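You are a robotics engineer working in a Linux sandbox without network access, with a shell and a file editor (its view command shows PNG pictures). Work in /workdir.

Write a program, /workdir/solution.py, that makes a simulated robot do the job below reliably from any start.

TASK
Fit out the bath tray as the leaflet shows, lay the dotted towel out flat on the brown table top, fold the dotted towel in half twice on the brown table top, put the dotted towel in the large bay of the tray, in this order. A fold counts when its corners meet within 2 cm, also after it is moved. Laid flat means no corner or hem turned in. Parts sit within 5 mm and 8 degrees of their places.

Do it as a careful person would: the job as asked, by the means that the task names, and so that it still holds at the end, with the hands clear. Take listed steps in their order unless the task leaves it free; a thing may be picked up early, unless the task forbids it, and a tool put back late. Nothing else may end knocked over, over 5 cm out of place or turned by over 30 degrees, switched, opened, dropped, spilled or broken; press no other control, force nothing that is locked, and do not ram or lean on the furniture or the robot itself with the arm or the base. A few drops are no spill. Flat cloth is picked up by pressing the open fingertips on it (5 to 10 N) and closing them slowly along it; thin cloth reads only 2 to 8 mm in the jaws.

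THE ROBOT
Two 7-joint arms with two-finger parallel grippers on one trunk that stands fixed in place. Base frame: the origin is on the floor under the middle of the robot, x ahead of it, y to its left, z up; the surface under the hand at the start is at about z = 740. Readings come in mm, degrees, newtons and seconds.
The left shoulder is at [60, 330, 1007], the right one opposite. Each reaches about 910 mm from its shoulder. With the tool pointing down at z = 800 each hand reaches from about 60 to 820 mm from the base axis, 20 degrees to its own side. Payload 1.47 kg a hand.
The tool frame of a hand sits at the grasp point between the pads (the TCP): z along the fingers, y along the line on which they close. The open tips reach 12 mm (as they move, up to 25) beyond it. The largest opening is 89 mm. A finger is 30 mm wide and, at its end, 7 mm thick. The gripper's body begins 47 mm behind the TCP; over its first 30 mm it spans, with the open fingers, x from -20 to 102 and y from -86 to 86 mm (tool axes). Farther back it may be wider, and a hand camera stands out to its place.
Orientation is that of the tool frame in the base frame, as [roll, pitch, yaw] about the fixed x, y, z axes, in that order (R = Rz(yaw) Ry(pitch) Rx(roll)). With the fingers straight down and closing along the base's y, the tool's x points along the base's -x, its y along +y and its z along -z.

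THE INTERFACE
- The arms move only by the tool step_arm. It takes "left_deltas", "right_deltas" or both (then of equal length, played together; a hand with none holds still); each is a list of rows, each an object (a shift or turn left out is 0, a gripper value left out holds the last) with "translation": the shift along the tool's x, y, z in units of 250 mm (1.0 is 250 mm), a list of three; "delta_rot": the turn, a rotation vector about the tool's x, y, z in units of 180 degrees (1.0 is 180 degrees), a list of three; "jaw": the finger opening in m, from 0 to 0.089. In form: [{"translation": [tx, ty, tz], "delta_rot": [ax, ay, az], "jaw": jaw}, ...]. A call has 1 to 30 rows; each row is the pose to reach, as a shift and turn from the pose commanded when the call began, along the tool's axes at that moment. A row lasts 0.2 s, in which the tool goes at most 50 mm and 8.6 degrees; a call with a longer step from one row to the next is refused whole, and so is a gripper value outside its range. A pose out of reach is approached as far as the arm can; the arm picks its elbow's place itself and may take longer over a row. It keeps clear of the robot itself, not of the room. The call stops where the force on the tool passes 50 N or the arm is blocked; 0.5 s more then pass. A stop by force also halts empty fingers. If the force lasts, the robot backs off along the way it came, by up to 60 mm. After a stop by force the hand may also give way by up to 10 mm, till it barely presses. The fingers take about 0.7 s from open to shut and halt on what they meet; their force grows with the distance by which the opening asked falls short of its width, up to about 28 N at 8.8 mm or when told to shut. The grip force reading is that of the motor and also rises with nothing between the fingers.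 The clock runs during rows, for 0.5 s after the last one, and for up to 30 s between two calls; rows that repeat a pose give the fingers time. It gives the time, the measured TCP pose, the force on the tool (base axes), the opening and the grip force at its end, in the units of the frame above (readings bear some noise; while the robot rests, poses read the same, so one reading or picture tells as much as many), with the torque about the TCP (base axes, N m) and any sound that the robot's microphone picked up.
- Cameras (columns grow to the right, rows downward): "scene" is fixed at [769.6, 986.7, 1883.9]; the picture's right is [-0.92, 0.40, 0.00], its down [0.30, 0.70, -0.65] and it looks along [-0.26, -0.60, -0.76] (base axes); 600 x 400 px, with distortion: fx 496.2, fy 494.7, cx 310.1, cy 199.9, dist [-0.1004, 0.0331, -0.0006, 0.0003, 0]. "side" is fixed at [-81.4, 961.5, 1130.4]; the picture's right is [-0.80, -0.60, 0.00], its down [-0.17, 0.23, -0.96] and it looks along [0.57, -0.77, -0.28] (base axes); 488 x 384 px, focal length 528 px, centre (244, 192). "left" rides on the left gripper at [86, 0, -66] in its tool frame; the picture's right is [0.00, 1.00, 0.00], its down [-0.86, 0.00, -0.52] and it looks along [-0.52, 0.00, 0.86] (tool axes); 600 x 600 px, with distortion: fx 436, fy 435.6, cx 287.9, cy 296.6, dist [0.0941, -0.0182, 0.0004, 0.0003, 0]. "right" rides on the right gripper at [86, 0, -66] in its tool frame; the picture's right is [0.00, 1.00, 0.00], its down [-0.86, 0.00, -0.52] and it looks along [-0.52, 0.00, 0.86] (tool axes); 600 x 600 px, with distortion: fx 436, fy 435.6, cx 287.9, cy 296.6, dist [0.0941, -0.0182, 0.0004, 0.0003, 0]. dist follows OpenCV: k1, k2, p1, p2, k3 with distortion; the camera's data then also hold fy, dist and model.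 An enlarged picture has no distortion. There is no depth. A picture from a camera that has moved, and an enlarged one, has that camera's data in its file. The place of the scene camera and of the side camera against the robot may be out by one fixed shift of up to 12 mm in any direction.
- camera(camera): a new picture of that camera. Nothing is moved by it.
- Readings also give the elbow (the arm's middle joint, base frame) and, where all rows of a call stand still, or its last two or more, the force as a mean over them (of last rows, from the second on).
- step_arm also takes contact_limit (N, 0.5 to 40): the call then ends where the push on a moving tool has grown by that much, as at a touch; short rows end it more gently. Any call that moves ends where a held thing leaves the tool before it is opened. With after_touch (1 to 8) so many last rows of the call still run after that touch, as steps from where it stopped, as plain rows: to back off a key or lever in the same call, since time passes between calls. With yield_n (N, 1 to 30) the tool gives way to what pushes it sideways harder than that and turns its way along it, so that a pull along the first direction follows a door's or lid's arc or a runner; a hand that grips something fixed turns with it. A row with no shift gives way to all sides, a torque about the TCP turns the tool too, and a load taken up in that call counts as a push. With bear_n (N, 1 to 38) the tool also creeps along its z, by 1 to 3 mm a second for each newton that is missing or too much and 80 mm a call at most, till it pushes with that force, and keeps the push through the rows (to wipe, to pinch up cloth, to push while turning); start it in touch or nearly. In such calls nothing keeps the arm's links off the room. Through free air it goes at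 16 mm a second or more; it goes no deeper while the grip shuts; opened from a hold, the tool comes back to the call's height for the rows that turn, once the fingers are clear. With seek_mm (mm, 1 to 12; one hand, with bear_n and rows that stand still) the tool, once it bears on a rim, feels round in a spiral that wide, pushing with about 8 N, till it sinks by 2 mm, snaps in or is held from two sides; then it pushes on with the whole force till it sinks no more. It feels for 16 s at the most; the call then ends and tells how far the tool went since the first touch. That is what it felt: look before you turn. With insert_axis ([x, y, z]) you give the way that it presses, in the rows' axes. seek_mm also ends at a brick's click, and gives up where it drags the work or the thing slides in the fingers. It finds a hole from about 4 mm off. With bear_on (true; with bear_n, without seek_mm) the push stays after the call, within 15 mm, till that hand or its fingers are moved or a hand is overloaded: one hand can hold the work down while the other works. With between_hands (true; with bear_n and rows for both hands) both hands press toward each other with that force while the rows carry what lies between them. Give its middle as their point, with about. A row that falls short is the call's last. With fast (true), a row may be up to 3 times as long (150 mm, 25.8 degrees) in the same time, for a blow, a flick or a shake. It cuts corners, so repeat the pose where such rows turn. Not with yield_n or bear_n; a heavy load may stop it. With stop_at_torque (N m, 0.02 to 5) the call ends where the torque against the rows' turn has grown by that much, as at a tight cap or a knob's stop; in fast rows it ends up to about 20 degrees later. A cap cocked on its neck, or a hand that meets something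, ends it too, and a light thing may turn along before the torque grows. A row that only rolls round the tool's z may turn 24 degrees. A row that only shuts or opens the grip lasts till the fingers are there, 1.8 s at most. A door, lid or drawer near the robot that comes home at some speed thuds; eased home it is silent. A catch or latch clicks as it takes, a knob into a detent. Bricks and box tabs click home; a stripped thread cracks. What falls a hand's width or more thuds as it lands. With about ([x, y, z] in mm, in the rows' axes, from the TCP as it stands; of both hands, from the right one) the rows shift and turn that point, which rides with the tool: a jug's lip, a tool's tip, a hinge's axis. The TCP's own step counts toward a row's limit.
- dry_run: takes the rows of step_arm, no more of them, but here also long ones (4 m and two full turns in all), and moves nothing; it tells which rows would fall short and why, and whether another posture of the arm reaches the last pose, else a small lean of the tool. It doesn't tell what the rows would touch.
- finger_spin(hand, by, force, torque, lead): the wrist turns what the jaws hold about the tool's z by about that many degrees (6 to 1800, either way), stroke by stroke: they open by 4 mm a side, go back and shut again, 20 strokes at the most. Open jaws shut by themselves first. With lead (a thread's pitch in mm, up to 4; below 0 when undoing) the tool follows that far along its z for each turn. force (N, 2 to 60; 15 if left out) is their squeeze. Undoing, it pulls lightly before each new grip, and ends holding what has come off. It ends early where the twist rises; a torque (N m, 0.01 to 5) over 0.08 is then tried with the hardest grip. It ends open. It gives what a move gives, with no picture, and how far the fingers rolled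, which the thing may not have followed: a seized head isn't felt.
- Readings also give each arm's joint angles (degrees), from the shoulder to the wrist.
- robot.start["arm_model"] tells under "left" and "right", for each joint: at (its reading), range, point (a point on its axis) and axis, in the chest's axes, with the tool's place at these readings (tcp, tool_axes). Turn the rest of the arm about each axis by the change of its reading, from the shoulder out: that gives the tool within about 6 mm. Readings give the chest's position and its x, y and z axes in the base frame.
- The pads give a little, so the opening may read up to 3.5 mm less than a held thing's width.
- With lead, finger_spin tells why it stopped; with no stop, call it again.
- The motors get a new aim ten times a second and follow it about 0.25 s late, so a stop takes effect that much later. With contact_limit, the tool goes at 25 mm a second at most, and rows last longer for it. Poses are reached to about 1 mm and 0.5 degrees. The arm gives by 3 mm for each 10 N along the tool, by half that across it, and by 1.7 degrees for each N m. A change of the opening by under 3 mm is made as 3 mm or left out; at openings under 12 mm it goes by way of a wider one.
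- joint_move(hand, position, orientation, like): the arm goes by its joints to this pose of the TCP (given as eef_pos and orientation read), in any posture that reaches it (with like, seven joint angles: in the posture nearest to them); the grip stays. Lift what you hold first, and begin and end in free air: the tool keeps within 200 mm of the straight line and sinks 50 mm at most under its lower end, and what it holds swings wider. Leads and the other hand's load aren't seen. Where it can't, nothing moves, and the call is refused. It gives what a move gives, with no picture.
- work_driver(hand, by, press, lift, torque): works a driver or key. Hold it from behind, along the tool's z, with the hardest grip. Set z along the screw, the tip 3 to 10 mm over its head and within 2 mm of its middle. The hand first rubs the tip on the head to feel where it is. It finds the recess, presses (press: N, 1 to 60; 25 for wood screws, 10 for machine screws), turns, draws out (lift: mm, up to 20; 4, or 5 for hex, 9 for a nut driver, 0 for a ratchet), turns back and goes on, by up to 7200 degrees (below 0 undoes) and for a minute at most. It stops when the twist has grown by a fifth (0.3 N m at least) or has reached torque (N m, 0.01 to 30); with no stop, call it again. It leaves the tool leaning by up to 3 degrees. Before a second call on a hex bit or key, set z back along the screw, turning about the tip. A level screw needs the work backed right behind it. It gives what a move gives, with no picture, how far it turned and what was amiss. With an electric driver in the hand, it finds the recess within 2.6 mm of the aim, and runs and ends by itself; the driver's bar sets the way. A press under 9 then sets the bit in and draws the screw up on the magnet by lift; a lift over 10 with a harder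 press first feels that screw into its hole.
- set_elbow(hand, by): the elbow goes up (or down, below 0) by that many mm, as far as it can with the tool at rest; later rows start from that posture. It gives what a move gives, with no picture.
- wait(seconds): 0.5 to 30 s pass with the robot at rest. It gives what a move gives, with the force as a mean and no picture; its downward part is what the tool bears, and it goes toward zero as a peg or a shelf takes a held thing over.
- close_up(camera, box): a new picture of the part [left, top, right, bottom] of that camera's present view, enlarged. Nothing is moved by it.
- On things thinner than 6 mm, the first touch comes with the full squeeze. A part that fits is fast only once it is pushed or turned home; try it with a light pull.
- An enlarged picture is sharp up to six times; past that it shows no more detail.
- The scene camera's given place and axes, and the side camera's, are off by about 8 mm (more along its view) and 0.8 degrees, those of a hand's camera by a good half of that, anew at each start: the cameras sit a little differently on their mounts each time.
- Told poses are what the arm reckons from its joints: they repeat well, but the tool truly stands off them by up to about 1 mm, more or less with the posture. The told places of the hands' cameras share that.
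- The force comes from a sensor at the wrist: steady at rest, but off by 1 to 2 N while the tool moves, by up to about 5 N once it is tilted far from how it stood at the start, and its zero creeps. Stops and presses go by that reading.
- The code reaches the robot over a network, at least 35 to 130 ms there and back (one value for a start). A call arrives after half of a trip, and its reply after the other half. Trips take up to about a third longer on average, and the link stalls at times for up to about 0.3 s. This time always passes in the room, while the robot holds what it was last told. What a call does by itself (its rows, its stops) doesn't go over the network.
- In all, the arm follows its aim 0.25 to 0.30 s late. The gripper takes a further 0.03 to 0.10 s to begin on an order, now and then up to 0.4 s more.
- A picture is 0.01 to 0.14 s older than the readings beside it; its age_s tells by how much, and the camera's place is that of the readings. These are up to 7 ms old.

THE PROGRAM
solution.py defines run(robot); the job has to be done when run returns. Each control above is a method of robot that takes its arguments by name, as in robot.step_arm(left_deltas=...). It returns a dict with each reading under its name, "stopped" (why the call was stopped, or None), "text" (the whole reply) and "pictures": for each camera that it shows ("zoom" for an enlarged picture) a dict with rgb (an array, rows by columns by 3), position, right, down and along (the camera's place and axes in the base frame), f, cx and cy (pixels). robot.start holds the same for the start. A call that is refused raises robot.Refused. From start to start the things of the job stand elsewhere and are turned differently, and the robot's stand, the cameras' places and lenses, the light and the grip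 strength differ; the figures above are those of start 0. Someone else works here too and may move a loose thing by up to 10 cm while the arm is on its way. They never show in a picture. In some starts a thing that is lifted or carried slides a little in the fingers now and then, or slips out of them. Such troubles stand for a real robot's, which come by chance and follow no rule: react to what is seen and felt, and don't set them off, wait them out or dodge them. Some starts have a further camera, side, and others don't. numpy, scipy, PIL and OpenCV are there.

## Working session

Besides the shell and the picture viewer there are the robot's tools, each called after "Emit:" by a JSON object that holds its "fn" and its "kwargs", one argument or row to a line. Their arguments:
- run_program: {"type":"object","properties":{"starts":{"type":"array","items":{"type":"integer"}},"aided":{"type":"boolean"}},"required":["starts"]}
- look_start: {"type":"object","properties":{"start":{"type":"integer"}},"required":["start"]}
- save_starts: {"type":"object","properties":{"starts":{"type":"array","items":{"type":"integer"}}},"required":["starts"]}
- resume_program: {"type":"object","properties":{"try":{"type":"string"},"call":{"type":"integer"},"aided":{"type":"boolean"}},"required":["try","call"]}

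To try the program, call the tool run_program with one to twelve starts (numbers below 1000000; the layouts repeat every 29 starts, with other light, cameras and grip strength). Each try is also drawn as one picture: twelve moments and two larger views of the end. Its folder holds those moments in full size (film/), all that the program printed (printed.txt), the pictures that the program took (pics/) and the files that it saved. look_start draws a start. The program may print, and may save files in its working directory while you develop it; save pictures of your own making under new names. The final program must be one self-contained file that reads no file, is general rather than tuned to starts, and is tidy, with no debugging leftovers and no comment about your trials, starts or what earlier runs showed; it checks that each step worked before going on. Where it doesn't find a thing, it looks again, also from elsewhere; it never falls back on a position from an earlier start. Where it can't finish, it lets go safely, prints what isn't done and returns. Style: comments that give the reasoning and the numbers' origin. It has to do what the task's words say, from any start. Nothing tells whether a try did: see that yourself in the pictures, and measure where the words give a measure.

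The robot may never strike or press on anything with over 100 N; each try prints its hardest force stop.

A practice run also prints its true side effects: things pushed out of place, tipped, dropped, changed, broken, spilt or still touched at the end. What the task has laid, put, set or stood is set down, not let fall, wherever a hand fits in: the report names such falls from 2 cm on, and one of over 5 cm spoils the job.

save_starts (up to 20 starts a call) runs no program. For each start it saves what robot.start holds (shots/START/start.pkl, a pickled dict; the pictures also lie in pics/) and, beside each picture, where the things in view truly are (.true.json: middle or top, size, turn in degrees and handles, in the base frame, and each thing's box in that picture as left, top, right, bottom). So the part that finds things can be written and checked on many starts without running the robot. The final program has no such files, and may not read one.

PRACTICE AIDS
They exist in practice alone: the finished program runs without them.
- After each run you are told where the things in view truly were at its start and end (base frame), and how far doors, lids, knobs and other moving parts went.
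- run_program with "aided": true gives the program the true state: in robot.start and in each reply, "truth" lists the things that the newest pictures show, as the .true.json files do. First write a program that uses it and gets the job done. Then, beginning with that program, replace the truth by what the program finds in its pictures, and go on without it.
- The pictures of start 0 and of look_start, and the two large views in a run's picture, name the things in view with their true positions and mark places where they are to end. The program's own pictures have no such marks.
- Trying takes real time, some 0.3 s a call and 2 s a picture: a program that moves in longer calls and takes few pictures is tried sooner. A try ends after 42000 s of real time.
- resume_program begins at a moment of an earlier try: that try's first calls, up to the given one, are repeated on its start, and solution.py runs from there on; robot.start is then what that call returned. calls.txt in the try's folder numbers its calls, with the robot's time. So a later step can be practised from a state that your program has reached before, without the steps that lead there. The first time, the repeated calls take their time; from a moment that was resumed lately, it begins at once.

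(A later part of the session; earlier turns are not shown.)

```bash
cd /workdir && cat src/i_fold.py
```

```text
# ---------------------------------------------------------------------------------------------
# Spreading, folding and stowing the towel
# ---------------------------------------------------------------------------------------------

# The ways of the folds. A row tells how far the jaws are from their last place and how high, at
# what angle the side hem then leaves them, and the share of the hand's lean toward the cloth.
#
# In the first fold the towel is hung up and draped over the table's edge, its lower half is
# drawn out flat, and the hands come back on a circle round the crease.
DRAPE = np.array([(-60, 60, 30, 0.5), (-87, 190, 65, 0), (-97, 335, 90, 0), (-77, 255, 90, 0),
                  (103, 165, 110, 0), (208, 145, 115, 0), (143, 132, 90, 0), (80, 121, 60, 0),
                  (29, 78, 35, 0.3), (6, 36, 15, 0.7), (0, 9, 0, 1)])
# In the second, lifting the one end draws the other one in, to where the right hand can follow.
ARC = np.array([(-200, 60, 25, 0.6), (-200, 170, 55, 0), (-200, 265, 80, 0), (-185, 180, 90, 0),
                (-108, 160, 120, 0), (-43, 108, 145, 0), (-4, 25, 172, 0), (0, 9, 180, -1)])
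INSET = 20              # from the table's edge to the hems that a fold lays down
GRIP_PLACE = 70         # from the folded towel's corners, along its near hem
TRAIL_ANGLES = (90, 100, 130, 165, 180)
HANDS = ('right', 'left')       # in the order of a frame's corners
INWARDS = toward([45, -45, 135, 225])

# Where the hands take a corner for the folds. Leaning along its own forearm would flip the right
# wrist over, and leaning straight back would bring the left one up against its shoulder.
NEAR_GRIPS = Tip(20 * LEFTWARD, AHEAD), Tip(np.zeros(2), INWARDS[1])
SIDE_GRIP = Tip(16 * AHEAD, LEFTWARD)


def trail(end, forward, drop, drag):
    """Points for the fingertips that lay down cloth which hangs `drop` below them.

    Its lower end lands while the hand is already moving on, so it trails and is not tucked under.
    """
    marks = ((drop + drag + 25, drop + 35), (0.8 * drop + 0.9 * drag, 0.8 * drop),
             (0.42 * drop + 0.6 * drag, 0.38 * drop), (30 + 0.2 * drag, 27), (0, 7))
    return [at_height(end - back * forward, TABLE + height) for back, height in marks]


def corner_way(hand, heading, points, edges, pitches=0):
    """Poses through these points, from this heading on, with the tool's x along the edges.

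    The fingers point as far down as they then can, but for their pitch toward the tool's y.
    """
    way = []
    for point, edge, (cos, sin) in zip(points, edges, toward(np.zeros(len(points)) + pitches)):
        down = unit(edge * edge[2] - UP)
        along = cos * down + sin * np.cross(down, edge)
        pose = pose_from(point, np.array([edge, np.cross(along, edge), along]).T, heading)
        heading = pose[3]
        way.append(tip_pose(hand, point, heading, pose[4:]))
    return way


def pad_edges(across, forward, angles, tilt=0.7):
    """How the pads' lower edge has to run for a held corner to stay smooth: at 45 to both hems.

    One hem goes `across` to the other hand; the other leaves at these angles from `forward`,
    downward at 90 and backward at 180. A shorter `forward` or a lesser tilt spares the wrist.
    """
    return unit([[*across - cos * forward, tilt * sin] for cos, sin in toward(angles)])


def held_way(grasp, across, forward, points, angles, leans):
    """Poses that carry a corner or the middle of a hem, leaning toward the cloth as it lay."""
    slant = abs(grasp.tip.inward @ across) > 0.5
    edges = pad_edges(across, slant * forward, angles, slant * 0.7)
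    edges *= np.sign(tool_axes(grasp.pose)[:2, 0] @ across)
    return corner_way(grasp.hand, grasp.pose[3], points, edges, -grasp.facing * leans)


def crease_pinch(corner):
    """At the strip's right end, just short of its crease, which stands up as a loop."""
    return Pinch('left', Tip(corner + (SHORT / 2 - 22) * AHEAD, LEFTWARD), 1, 2)


def by_hands(frame, wanted):
    """These corners of the frame, the near and then the far ones, each by the hand on its side."""
    for pair in sorted({k // 2 for k in wanted}):
        yield {HANDS[k % 2]: frame[k] for k in wanted if k // 2 == pair}


class Folder(ClothHands):
    """Each step looks first, does one thing, and gives the step that is to follow.

    The towel is laid out beside the tray with its long hems across. Both folds bring corners
    together at the table's near edge, where the hands can take them by their faces.
    """

    def __init__(self, cell):
        super().__init__(cell)
        self.shunned = []       # places where pinching has led nowhere
        self.kept = []          # pinches that were kept from one laying down to the next
        self.touch_ups = []     # what has been tried since the towel was last laid or folded
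        self.retry = None       # the step to go on with after a trouble
        self.corner = self.find_room()

    def tray_side(self):
        return self.cell.things[TRAY].skin[:, 1].max()

    def find_room(self):
        """Where the flat towel's far right corner had best be, for the hands to do both folds."""
        edge, points = self.cell.table_edge, self.cell.obstacles()
        tree = cKDTree(points[points[:, 2] < TABLE + 30, :2])

        def ease(y):
            right, left = map(Tip, grid([edge + INSET], (y, y + LONG)), INWARDS)
            grasps = [('right', right, NEAR_GRIPS[0], -1), ('left', left, NEAR_GRIPS[1], -1),
                      ('right', right, SIDE_GRIP, -1, 2)]
            strain = crease_pinch(np.array([edge - 30, y])).strain
            return sum(self.grasp_for(*each).lean for each in grasps) - 3 * strain - y / 15

        def room(corner):
            towel = corner + grid(np.linspace(-SHORT, 0, 30), np.linspace(0, LONG, 30))
            return min(corner[0] - SHORT - edge, tree.query(towel)[0].min() / 2 - 10, INSET + 5)

        # It may come to lie 20 farther right than meant; the table ends 800 left of the tray.
        ys = self.tray_side() + np.arange(60, 360, 20)
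        y = ys[1 + np.argmax(np.convolve([ease(y) for y in ys], (1, 1), 'valid'))]
        return max(grid(edge + SHORT + np.arange(0, 40, 3), [y]), key=room)

    # Spreading ---------------------------------------------------------------------------------

    def promise(self, pinch):
        tried = sum(norm(place - pinch.tip.place) < 55 for place in self.shunned)
        return pinch.tip.score - 0.4 * tried

    def merit(self, pair):
        """How much two pinches promise: most do two true corners with a long hem between them."""
        left, right = (self.cell.pose(pinch.hand) if pinch.hand in self.holds else pinch.pose
                       for pinch in pair)
        line = (left - right)[:2]
        swing = wrap(angle_of(line) - 90)
        if norm(line) < 170 or abs(swing) > 120:
            return -np.inf
        merit = min(norm(line), 300) / 600 - abs(swing) / 900 - 0.8 * (norm(line) > LONG + 10)
        for pinch in pair:
            if pinch.hand not in self.holds:
                tip, to_other = pinch.tip, -SIDE[pinch.hand] * unit(line)
                merit += self.promise(pinch)
                if tip.hems is not None:
                    merit += (tip.hems @ to_other > 0.85) @ [0.5, -0.3]
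                # Turning to the hang should not wind the cloth round.
                twist = wrap(angle_of(tip.inward) - angle_of(to_other))
                merit -= abs(pinch.pose[3] - 180 * SIDE[pinch.hand] - swing - twist) / 600
        return merit

    def choose(self, tips):
        """Pinches for the empty hands; a single one if no two hands can take it at once."""
        options = {}
        for hand in SIDE:
            pinches = (Pinch(hand, tip, facing) for tip in tips for facing in (1, -1))
            options[hand] = ([self.holds[hand]] if hand in self.holds
                             else list(filter(self.can_pinch, pinches)))
        best = max(itertools.product(*options.values()), key=self.merit, default=None)
        if best and self.merit(best) > -1:
            # The near one first: it can then lean out from under the other's forearm.
            return sorted((pinch for pinch in best if pinch.hand not in self.holds),
                          key=lambda pinch: pinch.pose[0])
        singles = options['left'] + options['right']
        if self.holds or not singles:
            raise Trouble('the towel offers no place to take it by')
        return [max(singles, key=self.promise)]

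    def stretch(self):
        """Hang the towel between the hands and part them till it is taut; gives the span."""
        cell = self.cell
        poses = {hand: cell.pose(hand) for hand in SIDE}
        left, right = (fingertips(pose) for pose in poses.values())
        apart, swing = norm((left - right)[:2]), wrap(angle_of(left - right) - 90)
        span = min(apart - 10, 330)
        start, top = (left + right) / 2, at_height(self.corner + [-260, LONG / 2], TABLE + 330)
        ways = {hand: [] for hand in SIDE}
        for share, rise in ((0, 0.25), (0.25, 0.65), (0.5, 0.9), (0.75, 1), (1, 1)):
            middle = start + (top - start) * [share, share, rise]
            half = toward(90 + (1 - share) * swing) * (apart + rise * (span - apart)) / 2
            for hand, pose in poses.items():
                heading = pose[3] + share * (180 * SIDE[hand] - pose[3])
                ways[hand].append(tip_pose(hand, middle + [*SIDE[hand] * half, 0], heading))
        self.carry(kept_apart(ways), 45)
        cell.glide({hand: shifted(way[-1], [0, SIDE[hand] * (440 - span) / 2, 0])
                    for hand, way in ways.items()}, step=5, contact_limit=2.5)
        return norm(fingertips(cell.pose('left')) - fingertips(cell.pose('right')))

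    def lay(self, span, drop, drag, facings=None):
        """Go from the hang down and ahead to where the far hem is to lie."""
        def ways(hand, shift):
            side = SIDE[hand]
            end = self.corner + shift + [-0.7 * BITE, 0.7 * BITE + span * (side > 0)]
            # Dragging draws the near hem out; the hands keep 180 from the robot's middle.
            points = trail(end, AHEAD, drop, min(drag, end[0] - drop - 205))
            for swing, lean in itertools.product((1, 0.6), (0, 12, 24)):    # away from the leaflet
                edges = np.eye(3)[[0] * len(points)]
                if facings:
                    edges = facings[hand] * pad_edges(-side * LEFTWARD, swing * AHEAD, TRAIL_ANGLES)
                way = corner_way(hand, 180 * side, points, edges)
                way[2:] = [tip_pose(hand, point, pose[3], pose[4:] + lean * AHEAD)
                           for point, pose in zip(points[2:], way[2:])]
                if self.is_clear(hand, way, 14):
                    yield way

        shifts = ([0, 0], [-8, 10], [10, -10], [-16, 25], [30, 0], [-30, 45], [-45, 70])
        plans = ({hand: next(ways(hand, shift), None) for hand in SIDE} for shift in shifts)
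        self.carry(self.first_clear(plan for plan in plans if all(plan.values())), 35)

    def lay_open(self, span):
        """Lay it by a diagonal or a short hem, so that its other two corners lie open.

        By a diagonal, the half that hung toward the robot ends on top. The hand whose long hem
        runs along that half keeps its hold, and the other is to take that hem's far end.
        """
        keeper, drop = 'right', LONG - 25
        if span > LONG - 50:
            keeper, drop = min(HANDS, key=lambda hand: self.holds[hand].long_side), 245
        self.lay(span - 10, drop, min(self.corner[0] - self.cell.table_edge - drop - 50, 30))
        pinch, freed = self.holds[keeper], [OTHER[keeper]]
        if pinch.tip.hems is None and span < 430 or self.kept.count(pinch) == 2:
            freed.append(keeper)
        self.kept.append(pinch)
        self.shunned = [self.cell.place(freed[0])[:2]]
        for hand in freed:
            self.let_go(hand, SIDE[hand] * LEFTWARD)

    def draw_out(self, hand):
        """Lift the towel with one hand, and lay it down at its full length along the table."""
        cell = self.cell
        if self.holds.pop(OTHER[hand], None):
            cell.grip(OPEN, OTHER[hand])
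        cell.park(OTHER[hand])
        pose, outward = cell.pose(hand), SIDE[hand] * LEFTWARD
        roll = np.clip(wrist_roll(hand, pose), -150, 150)

        def with_roll(point):
            heading = angle_of(point - shoulder(hand)) + SIDE[hand] * (180 + roll)
            return tip_pose(hand, point, heading)

        end = np.array([self.corner[0] - 190, self.tray_side() + 330]) + 235 * outward
        ways = self.first_clear({hand: list(map(with_roll, trail(end, outward, 390, drag)))}
                                for drag in (20, -50, -110))
        cell.travel(hand, with_roll(at_height(fingertips(pose), TABLE + 430)))
        self.carry(ways, 45)
        self.centre = end - 210 * outward
        self.let_go(hand, outward)

    def put_down(self):
        """Leave the towel to the hand that more surely has a corner."""
        self.draw_out(max(self.holds, key=lambda hand: self.holds[hand].tip.score))

    def spread(self, corners=()):
        """Take the towel by two points, or by these near corners, and lay it down anew.

        The span between the hands tells which points they were.
        """
        cell = self.cell
        tips = [Tip(corner.bite(max(corner.missing - 3, 0)), corner.inward) for corner in corners]
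        grasps = self.near_grasps(tips) if tips else ()
        if grasps and all(grasp.lean for grasp in grasps):
            self.take_by_faces(tips, grasps)
        else:
            pinches = self.choose(tips or self.overview().tips())
            self.shunned += [pinch.tip.place for pinch in pinches]
            self.take(*pinches)
        self.shunned, self.touch_ups = [], []
        self.centre = self.corner + [-SHORT / 2, LONG / 2]
        facings = {hand: pinch.long_side or np.sign(
            cell.axes(hand)[:, 0] @ (cell.place(OTHER[hand]) - cell.place(hand)))
            for hand, pinch in self.holds.items()}
        span = self.stretch() if len(self.holds) == 2 else 0
        # Between the jaws a short hem spans about 270, a long one 360 and a diagonal 440.
        if 320 < span < 400:
            self.lay(span - 1, SHORT - 0.7 * BITE, 100, facings)
            # If it does not lie flat now, one of these two was no true corner.
            self.shunned = [cell.place(hand)[:2] for hand in SIDE] * 3
            for hand, side in SIDE.items():
                self.let_go(hand, unit(AHEAD + side * LEFTWARD))
            return self.smooth
        if span > 235:
            self.lay_open(span)
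        else:
            self.put_down()
        return self.spread

    def smooth(self):
        """See to the corners and pull out wrinkles; fold the towel once it lies flat."""
        cloth, done = self.overview(), self.touch_ups
        frame = self.unrolled(cloth.frame(), SHORT)
        turned_in = [k for k in range(4) if frame[k].missing > 7.5]
        slacks = [SHORT, SHORT, LONG, LONG] - cloth.sides()
        if slacks.max() > 50 or cloth.area < 0.88 * LONG * SHORT:
            return self.unfold if cloth.measures(SHORT / 2, LONG) else self.spread
        if turned_in and all(done.count(k) < 2 for k in turned_in):
            done += turned_in
            for corners in by_hands(frame, turned_in):
                self.iron(corners, depth=np.clip(40 + 2 * max(
                    corner.missing for corner in corners.values()), 55, 95))
        elif turned_in or slacks[:2].max() > 18 or cloth.area < 0.95 * LONG * SHORT:
            # What strokes don't bring out is tucked under; taken by its near hem, it turns over.
            return self.spread(frame[:2])
        elif slacks[2:].max() > 10 and done.count('tug') < 3:
            done.append('tug')
            right, left = frame[:2] if slacks[2] > slacks[3] else frame[2:]
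            # 10 mm past taut and back, so that the cloth does not snap back.
            pulls = np.outer(slacks[2:].max() + [10, 3], unit(left.place - right.place)) / 2
            self.slide({'right': right, 'left': left}, {'right': -pulls, 'left': pulls})
        else:
            return self.fold(frame[:2])
        return self.smooth

    # Folding -----------------------------------------------------------------------------------

    def unrolled(self, frame, depth):
        """An overhanging hem droops and so seems short; the far side tells where it ends."""
        for near, far in zip(frame[:2], frame[2:]):
            if near.place[0] < self.cell.table_edge - 15:
                near.place[0] = min(near.place[0], far.place[0] - depth + 3)
        return frame

    def near_grasps(self, corners):
        """For the flat towel's near corners; sliding them out also squares them with the edge."""
        right, left = (corner.place for corner in corners)
        middle, grasps = max((right + left)[1] / 2, self.corner[1] + LONG / 2 - 20), []
        for hand, corner, inward, grip in zip(HANDS, corners, INWARDS, NEAR_GRIPS):
            place = np.array([corner.place[0], middle + SIDE[hand] * norm(left - right) / 2])
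            scoop = self.grasp_for(hand, Tip(place, inward), grip, -1)
            near = scoop.lean and norm(scoop.corner.place - corner.place) < 130
            grasps.append(scoop if near else self.fitting(hand, corner, -1, 1))
        return grasps

    def clear_way(self, hand, ways):
        return self.first_clear({hand: way} for way in ways)[hand]

    def follow(self, ways, mates):
        """Go on through these poses; before each, look where the corners below have got to.

        A hand with no such mate of its own goes along with the right one. Gives the shifts.
        """
        shifts = dict.fromkeys(mates, np.zeros(2))
        for poses in zip(*ways.values()):
            for hand, mate in mates.items():
                cloth = Cloth(self.cell.look(hand), mate.place + shifts[hand], 110)
                shifts[hand] = shifts[hand] + cloth.stray(mate.moved(shifts[hand]))
            self.carry({hand: [shifted(pose, [*shifts.get(hand, shifts['right']), 0])]
                        for hand, pose in zip(ways, poses)}, 20)
        return shifts

    def fold(self, corners):
        """Take the near corners, turn the far half under, and lay them on that half's corners."""
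        places = grid([self.cell.table_edge + INSET], self.corner[1] + np.array([1, LONG - 1]))
        mates = dict(zip(HANDS, map(Tip, places, INWARDS)))
        ahead, height, angles, shares = DRAPE.T

        def ways(grasp):
            x, y = mates[grasp.hand].place + grasp.jaws
            # The hands keep 185 from the robot's middle, and if need be lean off the leaflet.
            points = np.c_[np.maximum(x + ahead, 185), y + 0 * ahead, TABLE + LAYER + height]
            for away, lean in itertools.product((0, 15, 30), (45, 30, 15, 0)):
                leans = np.maximum(lean * shares, away * (ahead > 100))
                yield held_way(grasp, -SIDE[grasp.hand] * LEFTWARD, AHEAD, points,
                               np.minimum(angles, 115 - away), leans)

        self.take_by_faces(corners, self.near_grasps(corners))
        way = {hand: self.clear_way(hand, ways(self.holds[hand])) for hand in HANDS}
        self.carry({hand: poses[:-3] for hand, poses in way.items()})
        self.centre = places.mean(0) + SHORT / 4 * AHEAD
        self.follow({hand: poses[-3:] for hand, poses in way.items()}, mates)
        self.retry = self.fold_again
        self.withdraw({hand: -grasp.tip.inward for hand, grasp in self.holds.items()})
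        return self.fold_again

    def fold_again(self):
        """Fold the strip's right end over: its corners in one hand, its crease in the other."""
        cell, top = self.cell, TABLE + 2 * LAYER
        cloth = self.overview(440, top)
        if not cloth.measures(SHORT / 2, LONG):
            return self.unfold
        corner = Tip(self.unrolled(cloth.frame(), SHORT / 2)[0].place, INWARDS[0])
        grasp = self.grasp_for('right', corner, SIDE_GRIP, -1, 2)
        self.take_by_faces([corner], [grasp, crease_pinch(grasp.tip.place - SIDE_GRIP.place)], top)
        right, left = (self.holds[hand] for hand in HANDS)
        # The nearer the table, the less far the right hand can go across to the left shoulder.
        y = max(min(corner.place[1] + 215, 0.6 * cell.table_edge - 50), self.tray_side() + 230)
        mates = dict(zip(HANDS, map(Tip, grid(cell.table_edge + INSET + np.array([0, SHORT / 2]), [y]), INWARDS[1::2])))
        aside, height, angles, shares = ARC.T
        points = mates['right'].place + SIDE_GRIP.place + np.outer(aside - right.bite, LEFTWARD)
        points[:2] += np.outer((0.5, 0.1), right.tip.bite(right.bite) - points[0])
        points = at_height(points, top + height)
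        # The pinch has gathered some 8 mm of the hem between the hands, and holds it farther in.
        ahead = left.tip.place[0] - right.tip.place[0] - 8
        beside = points + np.c_[ahead + 0 * aside, (left.bite - right.bite) * toward(angles) * [1, -1]]
        beside[-2] = beside[-1]
        own = self.clear_way('right', (held_way(right, AHEAD, LEFTWARD, points, angles, lean * shares)
                                       for lean in (45, 35, 25, 15, 0)))
        ways = self.first_clear([{'right': own[:-1], 'left': held_way(
            left, AHEAD, LEFTWARD, beside[:-1], angles[:-1],
            np.interp(angles[:-1], (90, 145), (0, -30)))}])
        self.carry({hand: way[:-2] for hand, way in ways.items()})
        self.centre = mates['right'].place + [SHORT / 4, -LONG / 4]
        shifts = self.follow({hand: way[-2:] for hand, way in ways.items()}, mates)
        self.retry = self.stow
        self.withdraw({'left': LEFTWARD})
        cell.park('left')
        self.follow({'right': [shifted(own[-1], [*shifts['right'], 0])]},
                    {'right': mates['right'].moved(shifts['right'])})
        self.withdraw({'right': LEFTWARD})
        end = mates['left'].place + shifts['left'] - 25 * AHEAD
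        self.iron({'left': Tip(end, -LEFTWARD)}, top + 2 * LAYER, left.bite + 28)
        return self.stow

    def unfold(self):
        """A pinch with both fingers on the cloth takes the top layer alone; the rest falls open."""
        frame = self.overview(440).frame()
        pinches = [Pinch('right', Tip(corner.bite(depth), corner.inward, free=0), facing, 2)
                   for depth in (30, 60) for corner in frame for facing in (-1, 1)]
        self.take(next(filter(self.can_pinch, pinches), pinches[0]))
        self.put_down()
        return self.spread

    # Stowing -----------------------------------------------------------------------------------

    def stow(self):
        """Slide the hems out over the table's edge, take them by their faces, and lay it in the bay.

        A pinch from above would shift the four layers against each other, or miss the lowest.
        The towel is trailed in over the tray's right wall, so that its end is not tucked under.
        """
        cell, top = self.cell, TABLE + 4 * LAYER
        cloth = self.overview(340, top)
        if not cloth.measures(SHORT / 2, LONG / 2):
            return self.unfold
        right, corner = self.unrolled(cloth.frame(), SHORT / 2)[:2]
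        along = unit(right.place - corner.place)
        hem = Tip(GRIP_PLACE * along, toward(angle_of(along) + 90))
        cell.park('left')
        cell.view_tray()
        grasp, tray = self.grasp_for('right', corner, hem, -1, 4), cell.things[TRAY]
        floor = tray.world(BAY_FLOOR)
        way = [tip_pose('right', at_height(grasp.tip.bite(ahead), TABLE + height), grasp.pose[3],
                        share * grasp.lean * hem.inward)
               for ahead, height, share in ((68, 60, 0.5), (98, 140, 0), (118, 290, 0))]
        marks = ((-135, 285), (-135, 153), (-75, 125), (-10, 75), (25, 38), (40, 22))
        way += [tip_pose('right', floor + tray.axes @ [LONG / 4 - GRIP_PLACE, aside, height],
                         wrap(tray.yaw) - 180) for aside, height in marks]
        self.first_clear([{'right': way[1:]}])
        self.take_by_faces([corner], [grasp], top)
        self.carry({'right': way})
        self.centre, self.retry, self.touch_ups = floor[:2], self.inspect, []
        self.let_go('right', tray.axes[:2, 1], floor[2] + 15, 0)
        return self.inspect

    def inspect(self):
        """The folded towel has to lie whole within the bay."""
        tray = self.cell.things[TRAY]
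        floor = tray.world(BAY_FLOOR)
        top = floor[2] + 4 * LAYER
        cloth = self.overview(400, top)
        if not cloth.measures(LONG / 2, SHORT / 2):
            return self.unfold
        beyond = abs(tray.local(at_height(cloth.outline, top)) - BAY_FLOOR)[:, :2] - BAY_SIZE / 2
        if beyond.max() < 4:
            return None
        self.slide({'right': Tip(self.centre - 34 * AHEAD, AHEAD)},
                   {'right': [floor[:2] - self.centre]}, top)
        return self.inspect

    def recover(self):
        """Let go of what lies on the table, lay down what still hangs, and draw back."""
        cell = self.cell
        self.holds = {hand: pinch for hand, pinch in self.holds.items() if self.has_cloth(hand)}
        with contextlib.suppress(*TROUBLES):
            for hand in SIDE:
                if cell.place(hand)[2] < TABLE + 80:
                    self.holds.pop(hand, None)
                    cell.grip(max(cell.opening(hand), 30), hand)
                    back = backed_off(cell.pose(hand), 50)
                    cell.glide({hand: [back, lifted_to(back, TABLE + 150)]})
            if self.holds:
                self.put_down()
            for hand in SIDE:
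                cell.park(hand)
        if not self.holds:
            with contextlib.suppress(Trouble):
                cell.straighten()

    def run(self):
        """Go from step to step; if one keeps leading nowhere, shake the towel out and begin anew.

        Tells if the towel is stowed. One pass takes some 15 steps, so there is room for three.
        """
        step, repeats = self.spread, 0
        self.recover()
        for _ in range(45):
            self.retry = step
            try:
                following = step()
            except TROUBLES as trouble:
                print(f'Trying again: {trouble}.')
                following, repeats = self.retry, repeats + 3
                self.recover()
            if following is None:
                return True
            repeats = repeats + 1 if following == step else 0
            if repeats >= 10:
                following, repeats = self.spread if step == self.unfold else self.unfold, 0
            step = following
        self.recover()
        return False
```

```bash
cd /workdir && cat src/g_cloth.py && cat tools/mocktest.py && cat exp/r5.py exp/r.py exp/g1.py
```

```text
# ---------------------------------------------------------------------------------------------
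# Reading the towel
#
# Its dots stand in 30 rows parallel to the short hems, 13.7 apart both ways, every other row set
# off by half. Places on the cloth are (along the long hem, along the short hem) from a corner.
# A fold cuts through dots and a hem never does, which tells a corner from a mere point.
# ---------------------------------------------------------------------------------------------

LONG, SHORT = 410.0, 320.0
HALF_PITCH = 6.83
GLARE = 1.5             # by how much the white cloth's outline seems to lie outside its hem


class CornerPattern:
    """The dots round a corner; the row along its short hem is a full one or an offset one."""

    def __init__(self, offset):
        steps = grid(range(-3, 10, 2), range(10))
        steps = steps[((steps[:, 0] // 2 + steps[:, 1] + offset) % 2 == 1) & (steps.sum(1) < 11)]
        dots = HALF_PITCH * steps[np.argsort(steps.max(1) + steps.sum(1) / 2)]
        self.dots = dots[dots.min(1) > 0]
        self.left_out = dots[(dots[:, 0] > 0) & (dots[:, 1] == 0)][:2]  # the hem would cut them
        self.beyond = dots[(dots[:, 0] < 0) & (dots[:, 1] > 0)][:5]

    def carry(self, found, places):
        """Where places on the cloth lie, going by the nearest of the dots found so far."""
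        known = np.c_[self.dots[:found.shape[1]], np.ones(found.shape[1])]
        shares = []
        for place in places:
            weights = np.exp(-norm(known[:, :2] - place) / 9)
            shares.append([*place, 1] @ np.linalg.pinv(known * weights[:, None]) * weights)
        return np.array(shares) @ found

    def hems(self, found):
        """What a millimetre along either hem comes to on the table."""
        known = self.dots[:found.shape[1]]
        return np.linalg.pinv(known - known.mean(0)) @ found


class Tip:
    """A place to take the towel by. A true corner has `hems`: its long and its short one's way."""

    def __init__(self, place, inward, hems=None, score=1.0, free=1.0):
        self.place, self.inward, self.hems = place, unit(inward), hems
        self.score = score      # how surely it is a corner
        self.free = free        # the share of bare table round it
        self.missing = 0.0      # by how much the cloth falls short of it

    def bite(self, depth):
        return self.place + depth * self.inward

    def moved(self, shift):
        return Tip(self.place + shift, self.inward)


class Cloth:
    """The towel as one view shows it."""

    def __init__(self, view, centre, radius, z=TABLE + 3, covers=()):
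        self.plan = plan = Plan(view, centre[:2] - radius, centre[:2] + radius, z, 0.6, covers)
        dots = dots_of(plan).astype(np.uint8)
        self.dots = plan.low + cv2.connectedComponentsWithStats(dots)[3][1:] * plan.step
        near = plan.seen & (cv2.distanceTransform(1 - dots, cv2.DIST_L2, 3) * plan.step < 13)
        red, blue = np.moveaxis(plan.tones[..., :2] + plan.tones[..., 2:], -1, 0)
        brightest = cv2.dilate(blur(blue, 1), disc(6 / plan.step))
        # The tray's floor can be as bright as the cloth, but is as warm in colour as the table;
        # white comes out about 0.4 cooler, and the dots more still.
        cool = near * blur(blue - red, 1)
        self.white = (cool > 0.18) & (blue > np.maximum(brightest - 0.5, 0.3))
        self.mask = self.white | (cool > 0.45)
        solid = cv2.morphologyEx(self.mask.astype(np.uint8), cv2.MORPH_CLOSE, disc(3))
        contours, _ = cv2.findContours(cv2.morphologyEx(solid, cv2.MORPH_OPEN, disc(3)),
                                       cv2.RETR_EXTERNAL, cv2.CHAIN_APPROX_NONE)
        contour = max(contours, key=cv2.contourArea, default=np.zeros((1, 1, 2), np.int32))
        self.area = cv2.contourArea(contour) * plan.step ** 2
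        self.outline = plan.low + contour[:, 0] * plan.step
        inner_sight = cv2.erode(plan.seen.astype(np.uint8), disc(5), borderValue=0)
        self.cut = self.share(inner_sight, self.outline[None])[0] < 0.5

    def share(self, mask, points):
        return sample(mask.astype(np.float32), (points - self.plan.low) / self.plan.step)

    def match(self, pattern):
        """Try every three neighbouring dots as the first three of a corner.

        The pattern has to go on from them inward, and to end at both hems with a white margin.
        """
        tree = cKDTree(self.dots)
        near = tree.query(self.dots, 7)[1]
        found = np.vstack([self.dots[near[:, [0, *pair]]]
                           for pair in itertools.permutations(range(1, 7), 2)])
        fit, weights = 0, 1 / pattern.dots[3:].sum(1)
        for place, weight in zip(pattern.dots[3:], weights / weights.sum()):
            guess = pattern.carry(found, [place])
            miss, index = tree.query(guess)
            found = np.hstack([found, np.where(miss[..., None] < 4.5, self.dots[index], guess)])
            fit = fit + weight * np.clip(1.4 - miss[:, 0] / 4, 0, 1)

        def beside_hems(mask, inset, line):
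            return np.minimum(*[self.share(mask, pattern.carry(found, places)).mean(1)
                                for places in (grid([inset], line), grid(line, [inset]))])

        margin = beside_hems(self.white, 2.0, np.arange(3, 46, 2))
        free = beside_hems(self.plan.seen & ~self.mask, -5, np.arange(0, 30, 2))
        left_out = self.share(self.white, pattern.carry(found, pattern.left_out + [0, 2])).mean(1)
        goes_on = (tree.query(pattern.carry(found, pattern.beyond))[0] < 3).mean(1)
        hems = pattern.hems(found[:, :7])
        most, least = np.linalg.svd(hems, compute_uv=False).T
        regular = np.clip(2 * least - 0.6, 0, 1) * np.clip(4.6 - 3 * most, 0, 1)
        scores = fit * regular * margin * (0.5 + 0.5 * left_out) * np.minimum(1.2 - goes_on, 1)
        places = pattern.carry(found, [(0, 0)])[:, 0]
        return [Tip(places[k], hems[k].sum(0), unit(hems[k]), scores[k], free[k])
                for k in np.flatnonzero(scores > 0.62)]

    def corners(self):
        """The true corners that lie open, on the table or on other cloth; the surest first."""
        corners = []
        if len(self.dots) > 12:
            matches = self.match(CornerPattern(0)) + self.match(CornerPattern(1))
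            for corner in sorted(matches, key=lambda corner: -corner.score - corner.free):
                if all(norm(corner.place - other.place) > 20 for other in corners):
                    corners.append(corner)
        return corners

    def tips(self):
        """Corners that can be taken alone, then the outline's other sharp points."""
        tips = [corner for corner in self.corners() if corner.free > 0.8]
        arms = unit([np.roll(self.outline, way * 42, 0) - self.outline for way in (1, -1)])
        inward = unit(arms.sum(0))
        convex = self.share(self.mask, (self.outline + 8 * inward)[None])[0] > 0.5
        whole = ~(self.cut | np.roll(self.cut, 20) | np.roll(self.cut, -20))
        sharpness = np.where(convex & whole, (arms[0] * arms[1]).sum(1), -1)
        for k in np.argsort(-sharpness)[:np.sum(sharpness > -0.75)]:
            if all(norm(self.outline[k] - other.place) > 30 for other in tips):
                tips.append(Tip(self.outline[k], inward[k], score=0.2 + 0.2 * sharpness[k]))
        return tips

    def box(self):
        """The corners of the least rectangle round it: near right, near left, far right, far left."""
        points = cv2.boxPoints(cv2.minAreaRect(self.outline.astype(np.float32))).astype(float)
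        return np.array([max(points, key=lambda point: point @ way) for way in grid((-1, 1), (-1, 1))])

    def frame(self):
        """The same four as the hems give them, whatever has become of the corners themselves.

        Each is where the two sides' lines cross, fitted over 90 mm beside what is missing.
        """
        box, frame = self.box(), []
        for k, corner in enumerate(box):
            axes = unit(box[[k ^ 1, k ^ 2]] - corner)
            local, fits = (self.outline - corner) @ axes.T, []
            start = np.clip(1.5 * norm(local).min() + 8, 30, 90)
            for along, across in (local.T, local.T[::-1]):
                side = (abs(along - start - 45) < 45) & (across < 0.5 * along + 10)
                fits.append(np.polyfit(along[side], across[side], 1) if side.sum() > 30 else (0, 30))
            (slope_a, offset_a), (slope_b, offset_b) = fits
            crossing = np.linalg.solve([[-slope_a, 1], [1, -slope_b]], [offset_a, offset_b])
            frame.append(Tip(corner + (crossing + GLARE) @ axes, axes.sum(0)))
            frame[k].missing = norm(self.outline - frame[k].place).min()
        return frame

    def stray(self, corner):
        """How far the outline's corner is from where it was; nothing if it is out of sight.

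        Its very tip may stand up and so seem displaced, so the hems next to it have the last word.
        """
        axes = toward(angle_of(corner.inward) + np.array([-45, 45]))
        local = (self.outline[~self.cut] - corner.place) @ axes.T
        local = local[norm(local) < 80]
        point = min(local, key=sum, default=np.full(2, 99))
        if norm(point) > 40:
            return np.zeros(2)
        beside = local - point
        sides = (abs(beside[:, ::-1] - 26) < 14) & (abs(beside) < 10)
        return (point + [np.median(across[side]) if side.sum() > 12 else 0
                         for across, side in zip(beside.T, sides.T)]) @ axes

    def onto_side(self, tip, nearest):
        """The tip, moved along y onto the side hem as that runs for 60 mm from x = nearest on."""
        local = self.outline[~self.cut] - tip.place
        ahead, aside = local[(abs(local + tip.place - [nearest + 30, tip.place[1]]) < (30, 40)).all(1)].T
        if len(ahead) < 40 or np.ptp(ahead) < 25:
            raise Trouble('the towel has moved')
        slope = np.clip(np.polyfit(ahead, aside, 1)[0], -0.15, 0.15)
        return tip.moved([0, np.median(aside - slope * ahead) + GLARE * np.sign(tip.inward[1])])

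    def is_at(self, place):
        return self.share(self.mask | ~self.plan.seen, (place + grid(*[(-8, 0, 8)] * 2))[None]).mean() > 0.3

    def middle(self, first, second):
        """The middle of the side between two corners of the frame, facing the opposite one."""
        places = np.array([corner.place for corner in self.frame()])
        middle = places[[first, second]].mean(0)
        return Tip(middle, places.mean(0) - middle)

    def sides(self):
        """The lengths of the frame's right, left, near and far side."""
        places = np.array([corner.place for corner in self.frame()])
        return norm(places[[0, 1, 0, 2]] - places[[2, 3, 1, 3]])

    def measures(self, depth, width):
        """Tells if it is about that deep (along x) and wide."""
        return abs(self.sides() - np.repeat((depth, width), 2)).max() < 30
exec(open('/workdir/tools/mock.py').read())
import traceback
np.set_printoptions(suppress=True,linewidth=200)
for k,case in CASES.items():
    if len(sys.argv)>1 and str(k) not in sys.argv[1:]: continue
    r,c=mock_cell(*case); t0=time.time(); f=Folder(c); c.view_tray=lambda: c.look_at('right', c.things[TRAY].world([-25, 95, 35]), 210, 180); print('##',k,case[:2],f.corner,f.corner-case[:2]-[320,0],'cpu %.1f'%(time.time()-t0),end=' ')
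    r.towel=(f.corner+[-160,205],0.5,r.towel[2]); f.true_up=lambda *a: False
    _p=c.play
    def play(paths,op,**k):
        if sys._getframe(1).f_code.co_name=='iron': r.ironed+=len(paths)
        return _p(paths,op,**k)
    c.play=play; _i=f.iron
    def iron(e,*a,**k):
        r.ironed=0; _i(e,*a,**k)
        if r.ironed<len(e): r.log.append(f'call - ironed {r.ironed}/{len(e)}')
    f.iron=iron
    def attempt(name,fn):
        r.log.clear()
        try: fn()
        except Exception: print('\n   FAIL',name,[x.name for x in traceback.extract_tb(sys.exc_info()[2])][2:],sys.exc_info()[1],end=''); f.holds={}; [c.glide({h:lifted_to(c.pose(h),max(900,c.place(h)[2]))}) for h in SIDE]
        seen={}; [seen.setdefault(l.split()[1],l) for l in r.log]; [print('\n   ',name,l,end='') for l in list(seen.values())[:2]]
    FULL=os.environ.get('FULL'); globals()['SQUARE']=int(os.environ.get('SQ',1))
    for sp in (440,360,270,360) if FULL else ():
        r.spans=[sp]; attempt(f'spread{sp}',f.spread)
    for h,i in (('left',1),('right',0)) if FULL else ():
        F=f.overview(520).frame(); c.park('left'); attempt('draw'+h,lambda:(f.take(Pinch(h,F[i],SIDE[h])),f.draw_out(h)))
    F=f.overview(520).frame()
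    for a,b in ((0,1),(2,3)) if FULL else (): attempt(f'tug{a}{b}',lambda:f.slide({'right':F[a],'left':F[b]},{'right':[(0,-8)],'left':[(0,8)]}))
    [attempt('iron',lambda:f.iron(cs)) for cs in by_hands(F,range(4)) if FULL]
    off=np.array(eval(os.environ.get('OFF','0,0'))); r.towel=(r.towel[0]+off,0.5,r.towel[2])
    def slide(c_,s_,*a):
        _s(c_,s_,*a)
        r.towel=(r.towel[0]+list(s_.values())[0][-1],*r.towel[1:])
    _s=f.slide; f.slide=slide; Cloth.stray=lambda s,c: np.array([-1.,1.])
    _t=f.take_by_faces
    def tbf(t,g,*a): print([getattr(x,'lean') for x in g],end=''); _t(t,g,*a)
    f.take_by_faces=tbf
    _w=f.withdraw
    def wd(o): print('w',[int(norm(c.pose(h)[4:])) for h in o],end=' '); _w(o)
    f.withdraw=wd
    if FULL:
        keep=r.towel; r.spans=[376]; attempt('turnover',lambda:f.spread(f.overview().frame()[:2])); r.towel=keep
    attempt('fold1',lambda:r.log.append('call spread!') if f.smooth()==f.spread else 0); r.towel=(np.array([c.table_edge+100,f.corner[1]+205]),0.5,(160,410))
    attempt('fold2',f.fold_again); r.towel=(f.centre.copy(),0.5,(160,205))
    attempt('stow',lambda:r.log.append('call notstowed!') if f.stow()!=f.inspect else 0)
    r.towel=(f.centre+[0,-40],0.5,(205,160)); attempt('inspect1',f.inspect); attempt('inspect',lambda:r.log.append('call unfold!') if f.inspect() else 0)
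    attempt('unfold',f.unfold)
    print(' sim',round(r.t),'cpu',round(time.time()-t0))
def run(robot):
    cell, f = resumed(robot, RUN)
    step = getattr(f, FIRST)
    for _ in range(6):
        step = step()
        if step is None or step in (f.spread, f.unfold): break
RUN, FIRST, PICS, ZOOM = '038', 'smooth', 1, 260


# ---- resume experiment helpers
def resumed(robot, run):
    cell = Cell(robot); load_state(cell, f'/workdir/runs/{run}_start{START}/state.pkl'); f = Folder(cell); f.folds = 0
    f.centre = np.array(true('dotted towel')['centre'][:2], float); return cell, f
def peek(cell, tag):
    for cam in ('scene', 'left', 'right'):
        cell.call('camera', camera=cam)
        if true('dotted towel'): break
    print('PEEK', tag, _tw())
def tcorners(): return np.array(true('dotted towel')['own_corners'], float)
def stroke(cell, hand, place, inward, gap, start=60, end=-15, step=12):
    ps = [Pinch(hand, Tip(place, inward), fc, 36) for fc in (1, -1)]
    p = min(ps, key=lambda p: abs(p.pose[3] - cell.pose(hand)[3]) + 1000 * (1 - p.inward @ p.tip.inward)); h = p.pose[3]
    P = lambda d, z: tip_pose(hand, at_height(p.tip.bite(d), TABLE + z), h)
    cell.travel(hand, P(13, 120), 0); cell.look(hand)
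    cell.move({hand: [P(start, 20), P(start, gap)]}); cell.move({hand: [P(end, gap)]}, step=step); cell.move({hand: [P(end, 30), P(13, 120)]}); cell.look(hand)
def _hung(self):
    for h in self.holds: self.cell.look(h)
    self.cell.call('camera', camera='side' if 'side' in _pickle.load(open(f'/workdir/shots/{START}/start.pkl', 'rb'))['pictures'] else 'scene'); print('PEEK hung', _tw())
def closeups(f, places, z=5):
    for p in places: f.cell.look_at('left', at_height(p, TABLE + z), 200, 180, 15)
def calibrate_left(cell):
    keep = dict(cell.things); cell.look('left'); cell.look_from('left', *LOOKOUTS['left'][0]); shapes = [k for k in (DISH, SOAP, GREEN, ORANGE) if true(k)]
    for k in shapes: cell.things[k] = Thing(k, true(k)['centre'], turn(UP * (true(k)['yaw'] + 90)))
    cell.calibrate('left', cell.circle_over('left', cell.things[DISH].centre, 290), shapes); cell.things = keep; print('PEEK mount', str(cell.cameras['left'].mount.round(3).tolist())); save_state(cell)
def pk(cell, tag):
    for cam in ('side', 'scene'):
        try: pic = cell.call('camera', camera=cam)['pictures'][cam]
        except Trouble: continue
        t = true('dotted towel')
        if t:
            d = np.array(t['centre']) - pic['position']; u, v = (pic['f'] * (d @ pic[k]) / (d @ pic['along']) + pic[c] for k, c in (('right', 'cx'), ('down', 'cy'))); r = pic['f'] * ZOOM / norm(d); H, W = pic['rgb'].shape[:2]
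            try: z = cell.call('close_up', camera=cam, box=[int(max(u - r, 0)), int(max(v - r, 0)), int(min(u + r, W)), int(min(v + r, H))])['pictures']['zoom']['rgb']
            except Trouble: continue
            cv2.imwrite(f'z_{tag}_{cam}.png', z[..., ::-1]); return
ZOOM = 220
def old_trail(hand, end, way, drop, heading, base=TABLE, thick=8, extra=60):
    marks = [(drop + extra + 25, drop + 30), (drop * .8 + extra * .6, .8 * drop), (0.42 * drop + extra * .3, 0.38 * drop), (25, thick + 14), (0, thick)]
    return [tip_pose(hand, at_height(end - back * way, base + h), heading) for back, h in marks]
def touch(cell, hand, pose):
    cell.glide({hand: shifted(pose, -4 * UP)}, step=3.5, contact_limit=3)
    p = lifted_to(pose, cell.place(hand)[2] + 0.3 * max(cell.force(hand)[2], 0)); print('PEEK touch', p[2] - tip_length(cell.opening(hand)) - TABLE); return p
def near_heading(cell, hand, point, angle, period=180):
    hs = [in_range(hand, [*at_height(point, TABLE), angle + k, 0, 0]) for k in range(0, 360, period)]
    ok = [p for p in hs if abs(wrist_roll(hand, p)) < 155 and clearance(shifted(p, 25 * UP), 40, cell.obstacles()) > 5] or hs
    return min((p[3] for p in ok), key=lambda h: abs(h - cell.pose(hand)[3]))
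def tug(cell, pts, by):
    line = unit(pts['left'] - pts['right']); P = {}
    for h in SIDE:
        P[h] = tip_pose(h, at_height(pts[h], TABLE), near_heading(cell, h, pts[h], angle_of(line), 90)); cell.travel(h, shifted(P[h], 60 * UP), 0)
    cell.move({h: shifted(P[h], 12 * UP) for h in SIDE})
    P = {h: shifted(touch(cell, h, P[h]), -2 * UP) for h in SIDE}
    cell.move({h: [shifted(P[h], [*line * SIDE[h] * d / 2, z]) for d, z in ((0, 0), (0, 0), (by, 0), (by, 0), (by, 0), (by - 6, 0), (by - 6, 0), (by - 6, 8), (by - 6, 16))] for h in SIDE}, step=9)
    cell.move({h: shifted(cell.pose(h), 70 * UP) for h in SIDE})
def iron(cell, hand, tip, start=52, press=1.8):
    h = near_heading(cell, hand, tip.place, angle_of(tip.inward) + 90); P = tip_pose(hand, at_height(tip.bite(start), TABLE), h)
    cell.travel(hand, shifted(P, 60 * UP), 0); cell.move({hand: shifted(P, 12 * UP)}); P = shifted(touch(cell, hand, P), -press * UP)
    ops = np.r_[0, np.arange(12, 61, 12), 60]
    cell.play({hand: [shifted(P, [*-tip.inward * o / 2, tip_length(o) - tip_length(0)]) for o in ops]}, ops)
    cell.move({hand: shifted(cell.pose(hand), 110 * UP)}); cell.look(hand)
def pats(cell, spots, height):
    ways = {h: [tip_pose(h, at_height(p, height + z), cell.pose(h)[3]) for p in ps for z in (35, 8, 0, 0, 35)] for h, ps in spots.items()}
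    cell.move(ways, opening=0)
def pin_stroke(cell, hand, tip, pin, press=0.4):
    o = OTHER[hand]; P = {}
    for h, pt in ((o, pin), (hand, tip.bite(55))):
        P[h] = tip_pose(h, at_height(pt, TABLE), near_heading(cell, h, pt, angle_of(tip.inward) + 90)); cell.travel(h, shifted(P[h], 60 * UP), 0)
    cell.move({h: shifted(P[h], 12 * UP) for h in SIDE})
    P = {h: touch(cell, h, P[h]) for h in SIDE}; cell.look(hand)
    for out in (25, 40, 70):
        cell.move({o: [shifted(P[o], -3.5 * UP)], hand: [shifted(P[hand], [*-tip.inward * out, -press])]}, step=7); cell.look(hand)
    cell.move({h: shifted(cell.pose(h), 70 * UP) for h in SIDE}); cell.look(hand); peek(cell, 'stroked')


# ---- hooks for plan G
def _corners(): return np.array(true('dotted towel')['own_corners']).astype(int)
def _who(): return [f.name for f in _tb.extract_stack()]
def _peek(self, tag, hand=None):
    self.cell.look(hand or 'right'); print('PEEK', tag, _corners(), {h: fingertips(self.cell.pose(h)).round().astype(int) for h in self.holds})
    if PICS: pk(self.cell, f'{_D["n"]}{tag}')
_carry = Folder.carry
def carry(self, ways, step=30):
    long = len(list(ways.values())[0]) > 2 and {'fold', 'fold_again', 'stow'} & set(_who())
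    if long: _peek(self, 'held')
    if long and PICS > 1 and 'stow' not in _who():
        for k in range(len(ways['right'])):
            _carry(self, {h: w[k:k + 1] for h, w in ways.items()}, step); _peek(self, 'way')
        return
    _carry(self, ways, step)
    if 'follow' in _who() and self.cell.place('right')[2] < TABLE + 45: _peek(self, 'laid')
Folder.carry = carry
_withdraw = Folder.withdraw
def withdraw(self, outwards):
    _withdraw(self, outwards); _peek(self, 'let')
Folder.withdraw = withdraw
_stray = Cloth.stray
def stray(self, corner):
    s = _stray(self, corner); print('  stray', s, 'mate', corner.place + s, _corners()); return s
Cloth.stray = stray
_side = Cloth.onto_side
def onto_side(self, tip, nearest):
    s = _side(self, tip, nearest); print('  side', s.place, s.place - tip.place, _corners()); return s
Cloth.onto_side = onto_side
_overview = Folder.overview
def overview(self, height=520, *a):
    cloth = _overview(self, height, *a)
    if height < 500: print('  tops', [c for c in cloth.corners() if c.score > 0.7])
    return cloth
Folder.overview = overview
Folder.probe = lambda self, tag: _peek(self, tag)
PICS = 0
```

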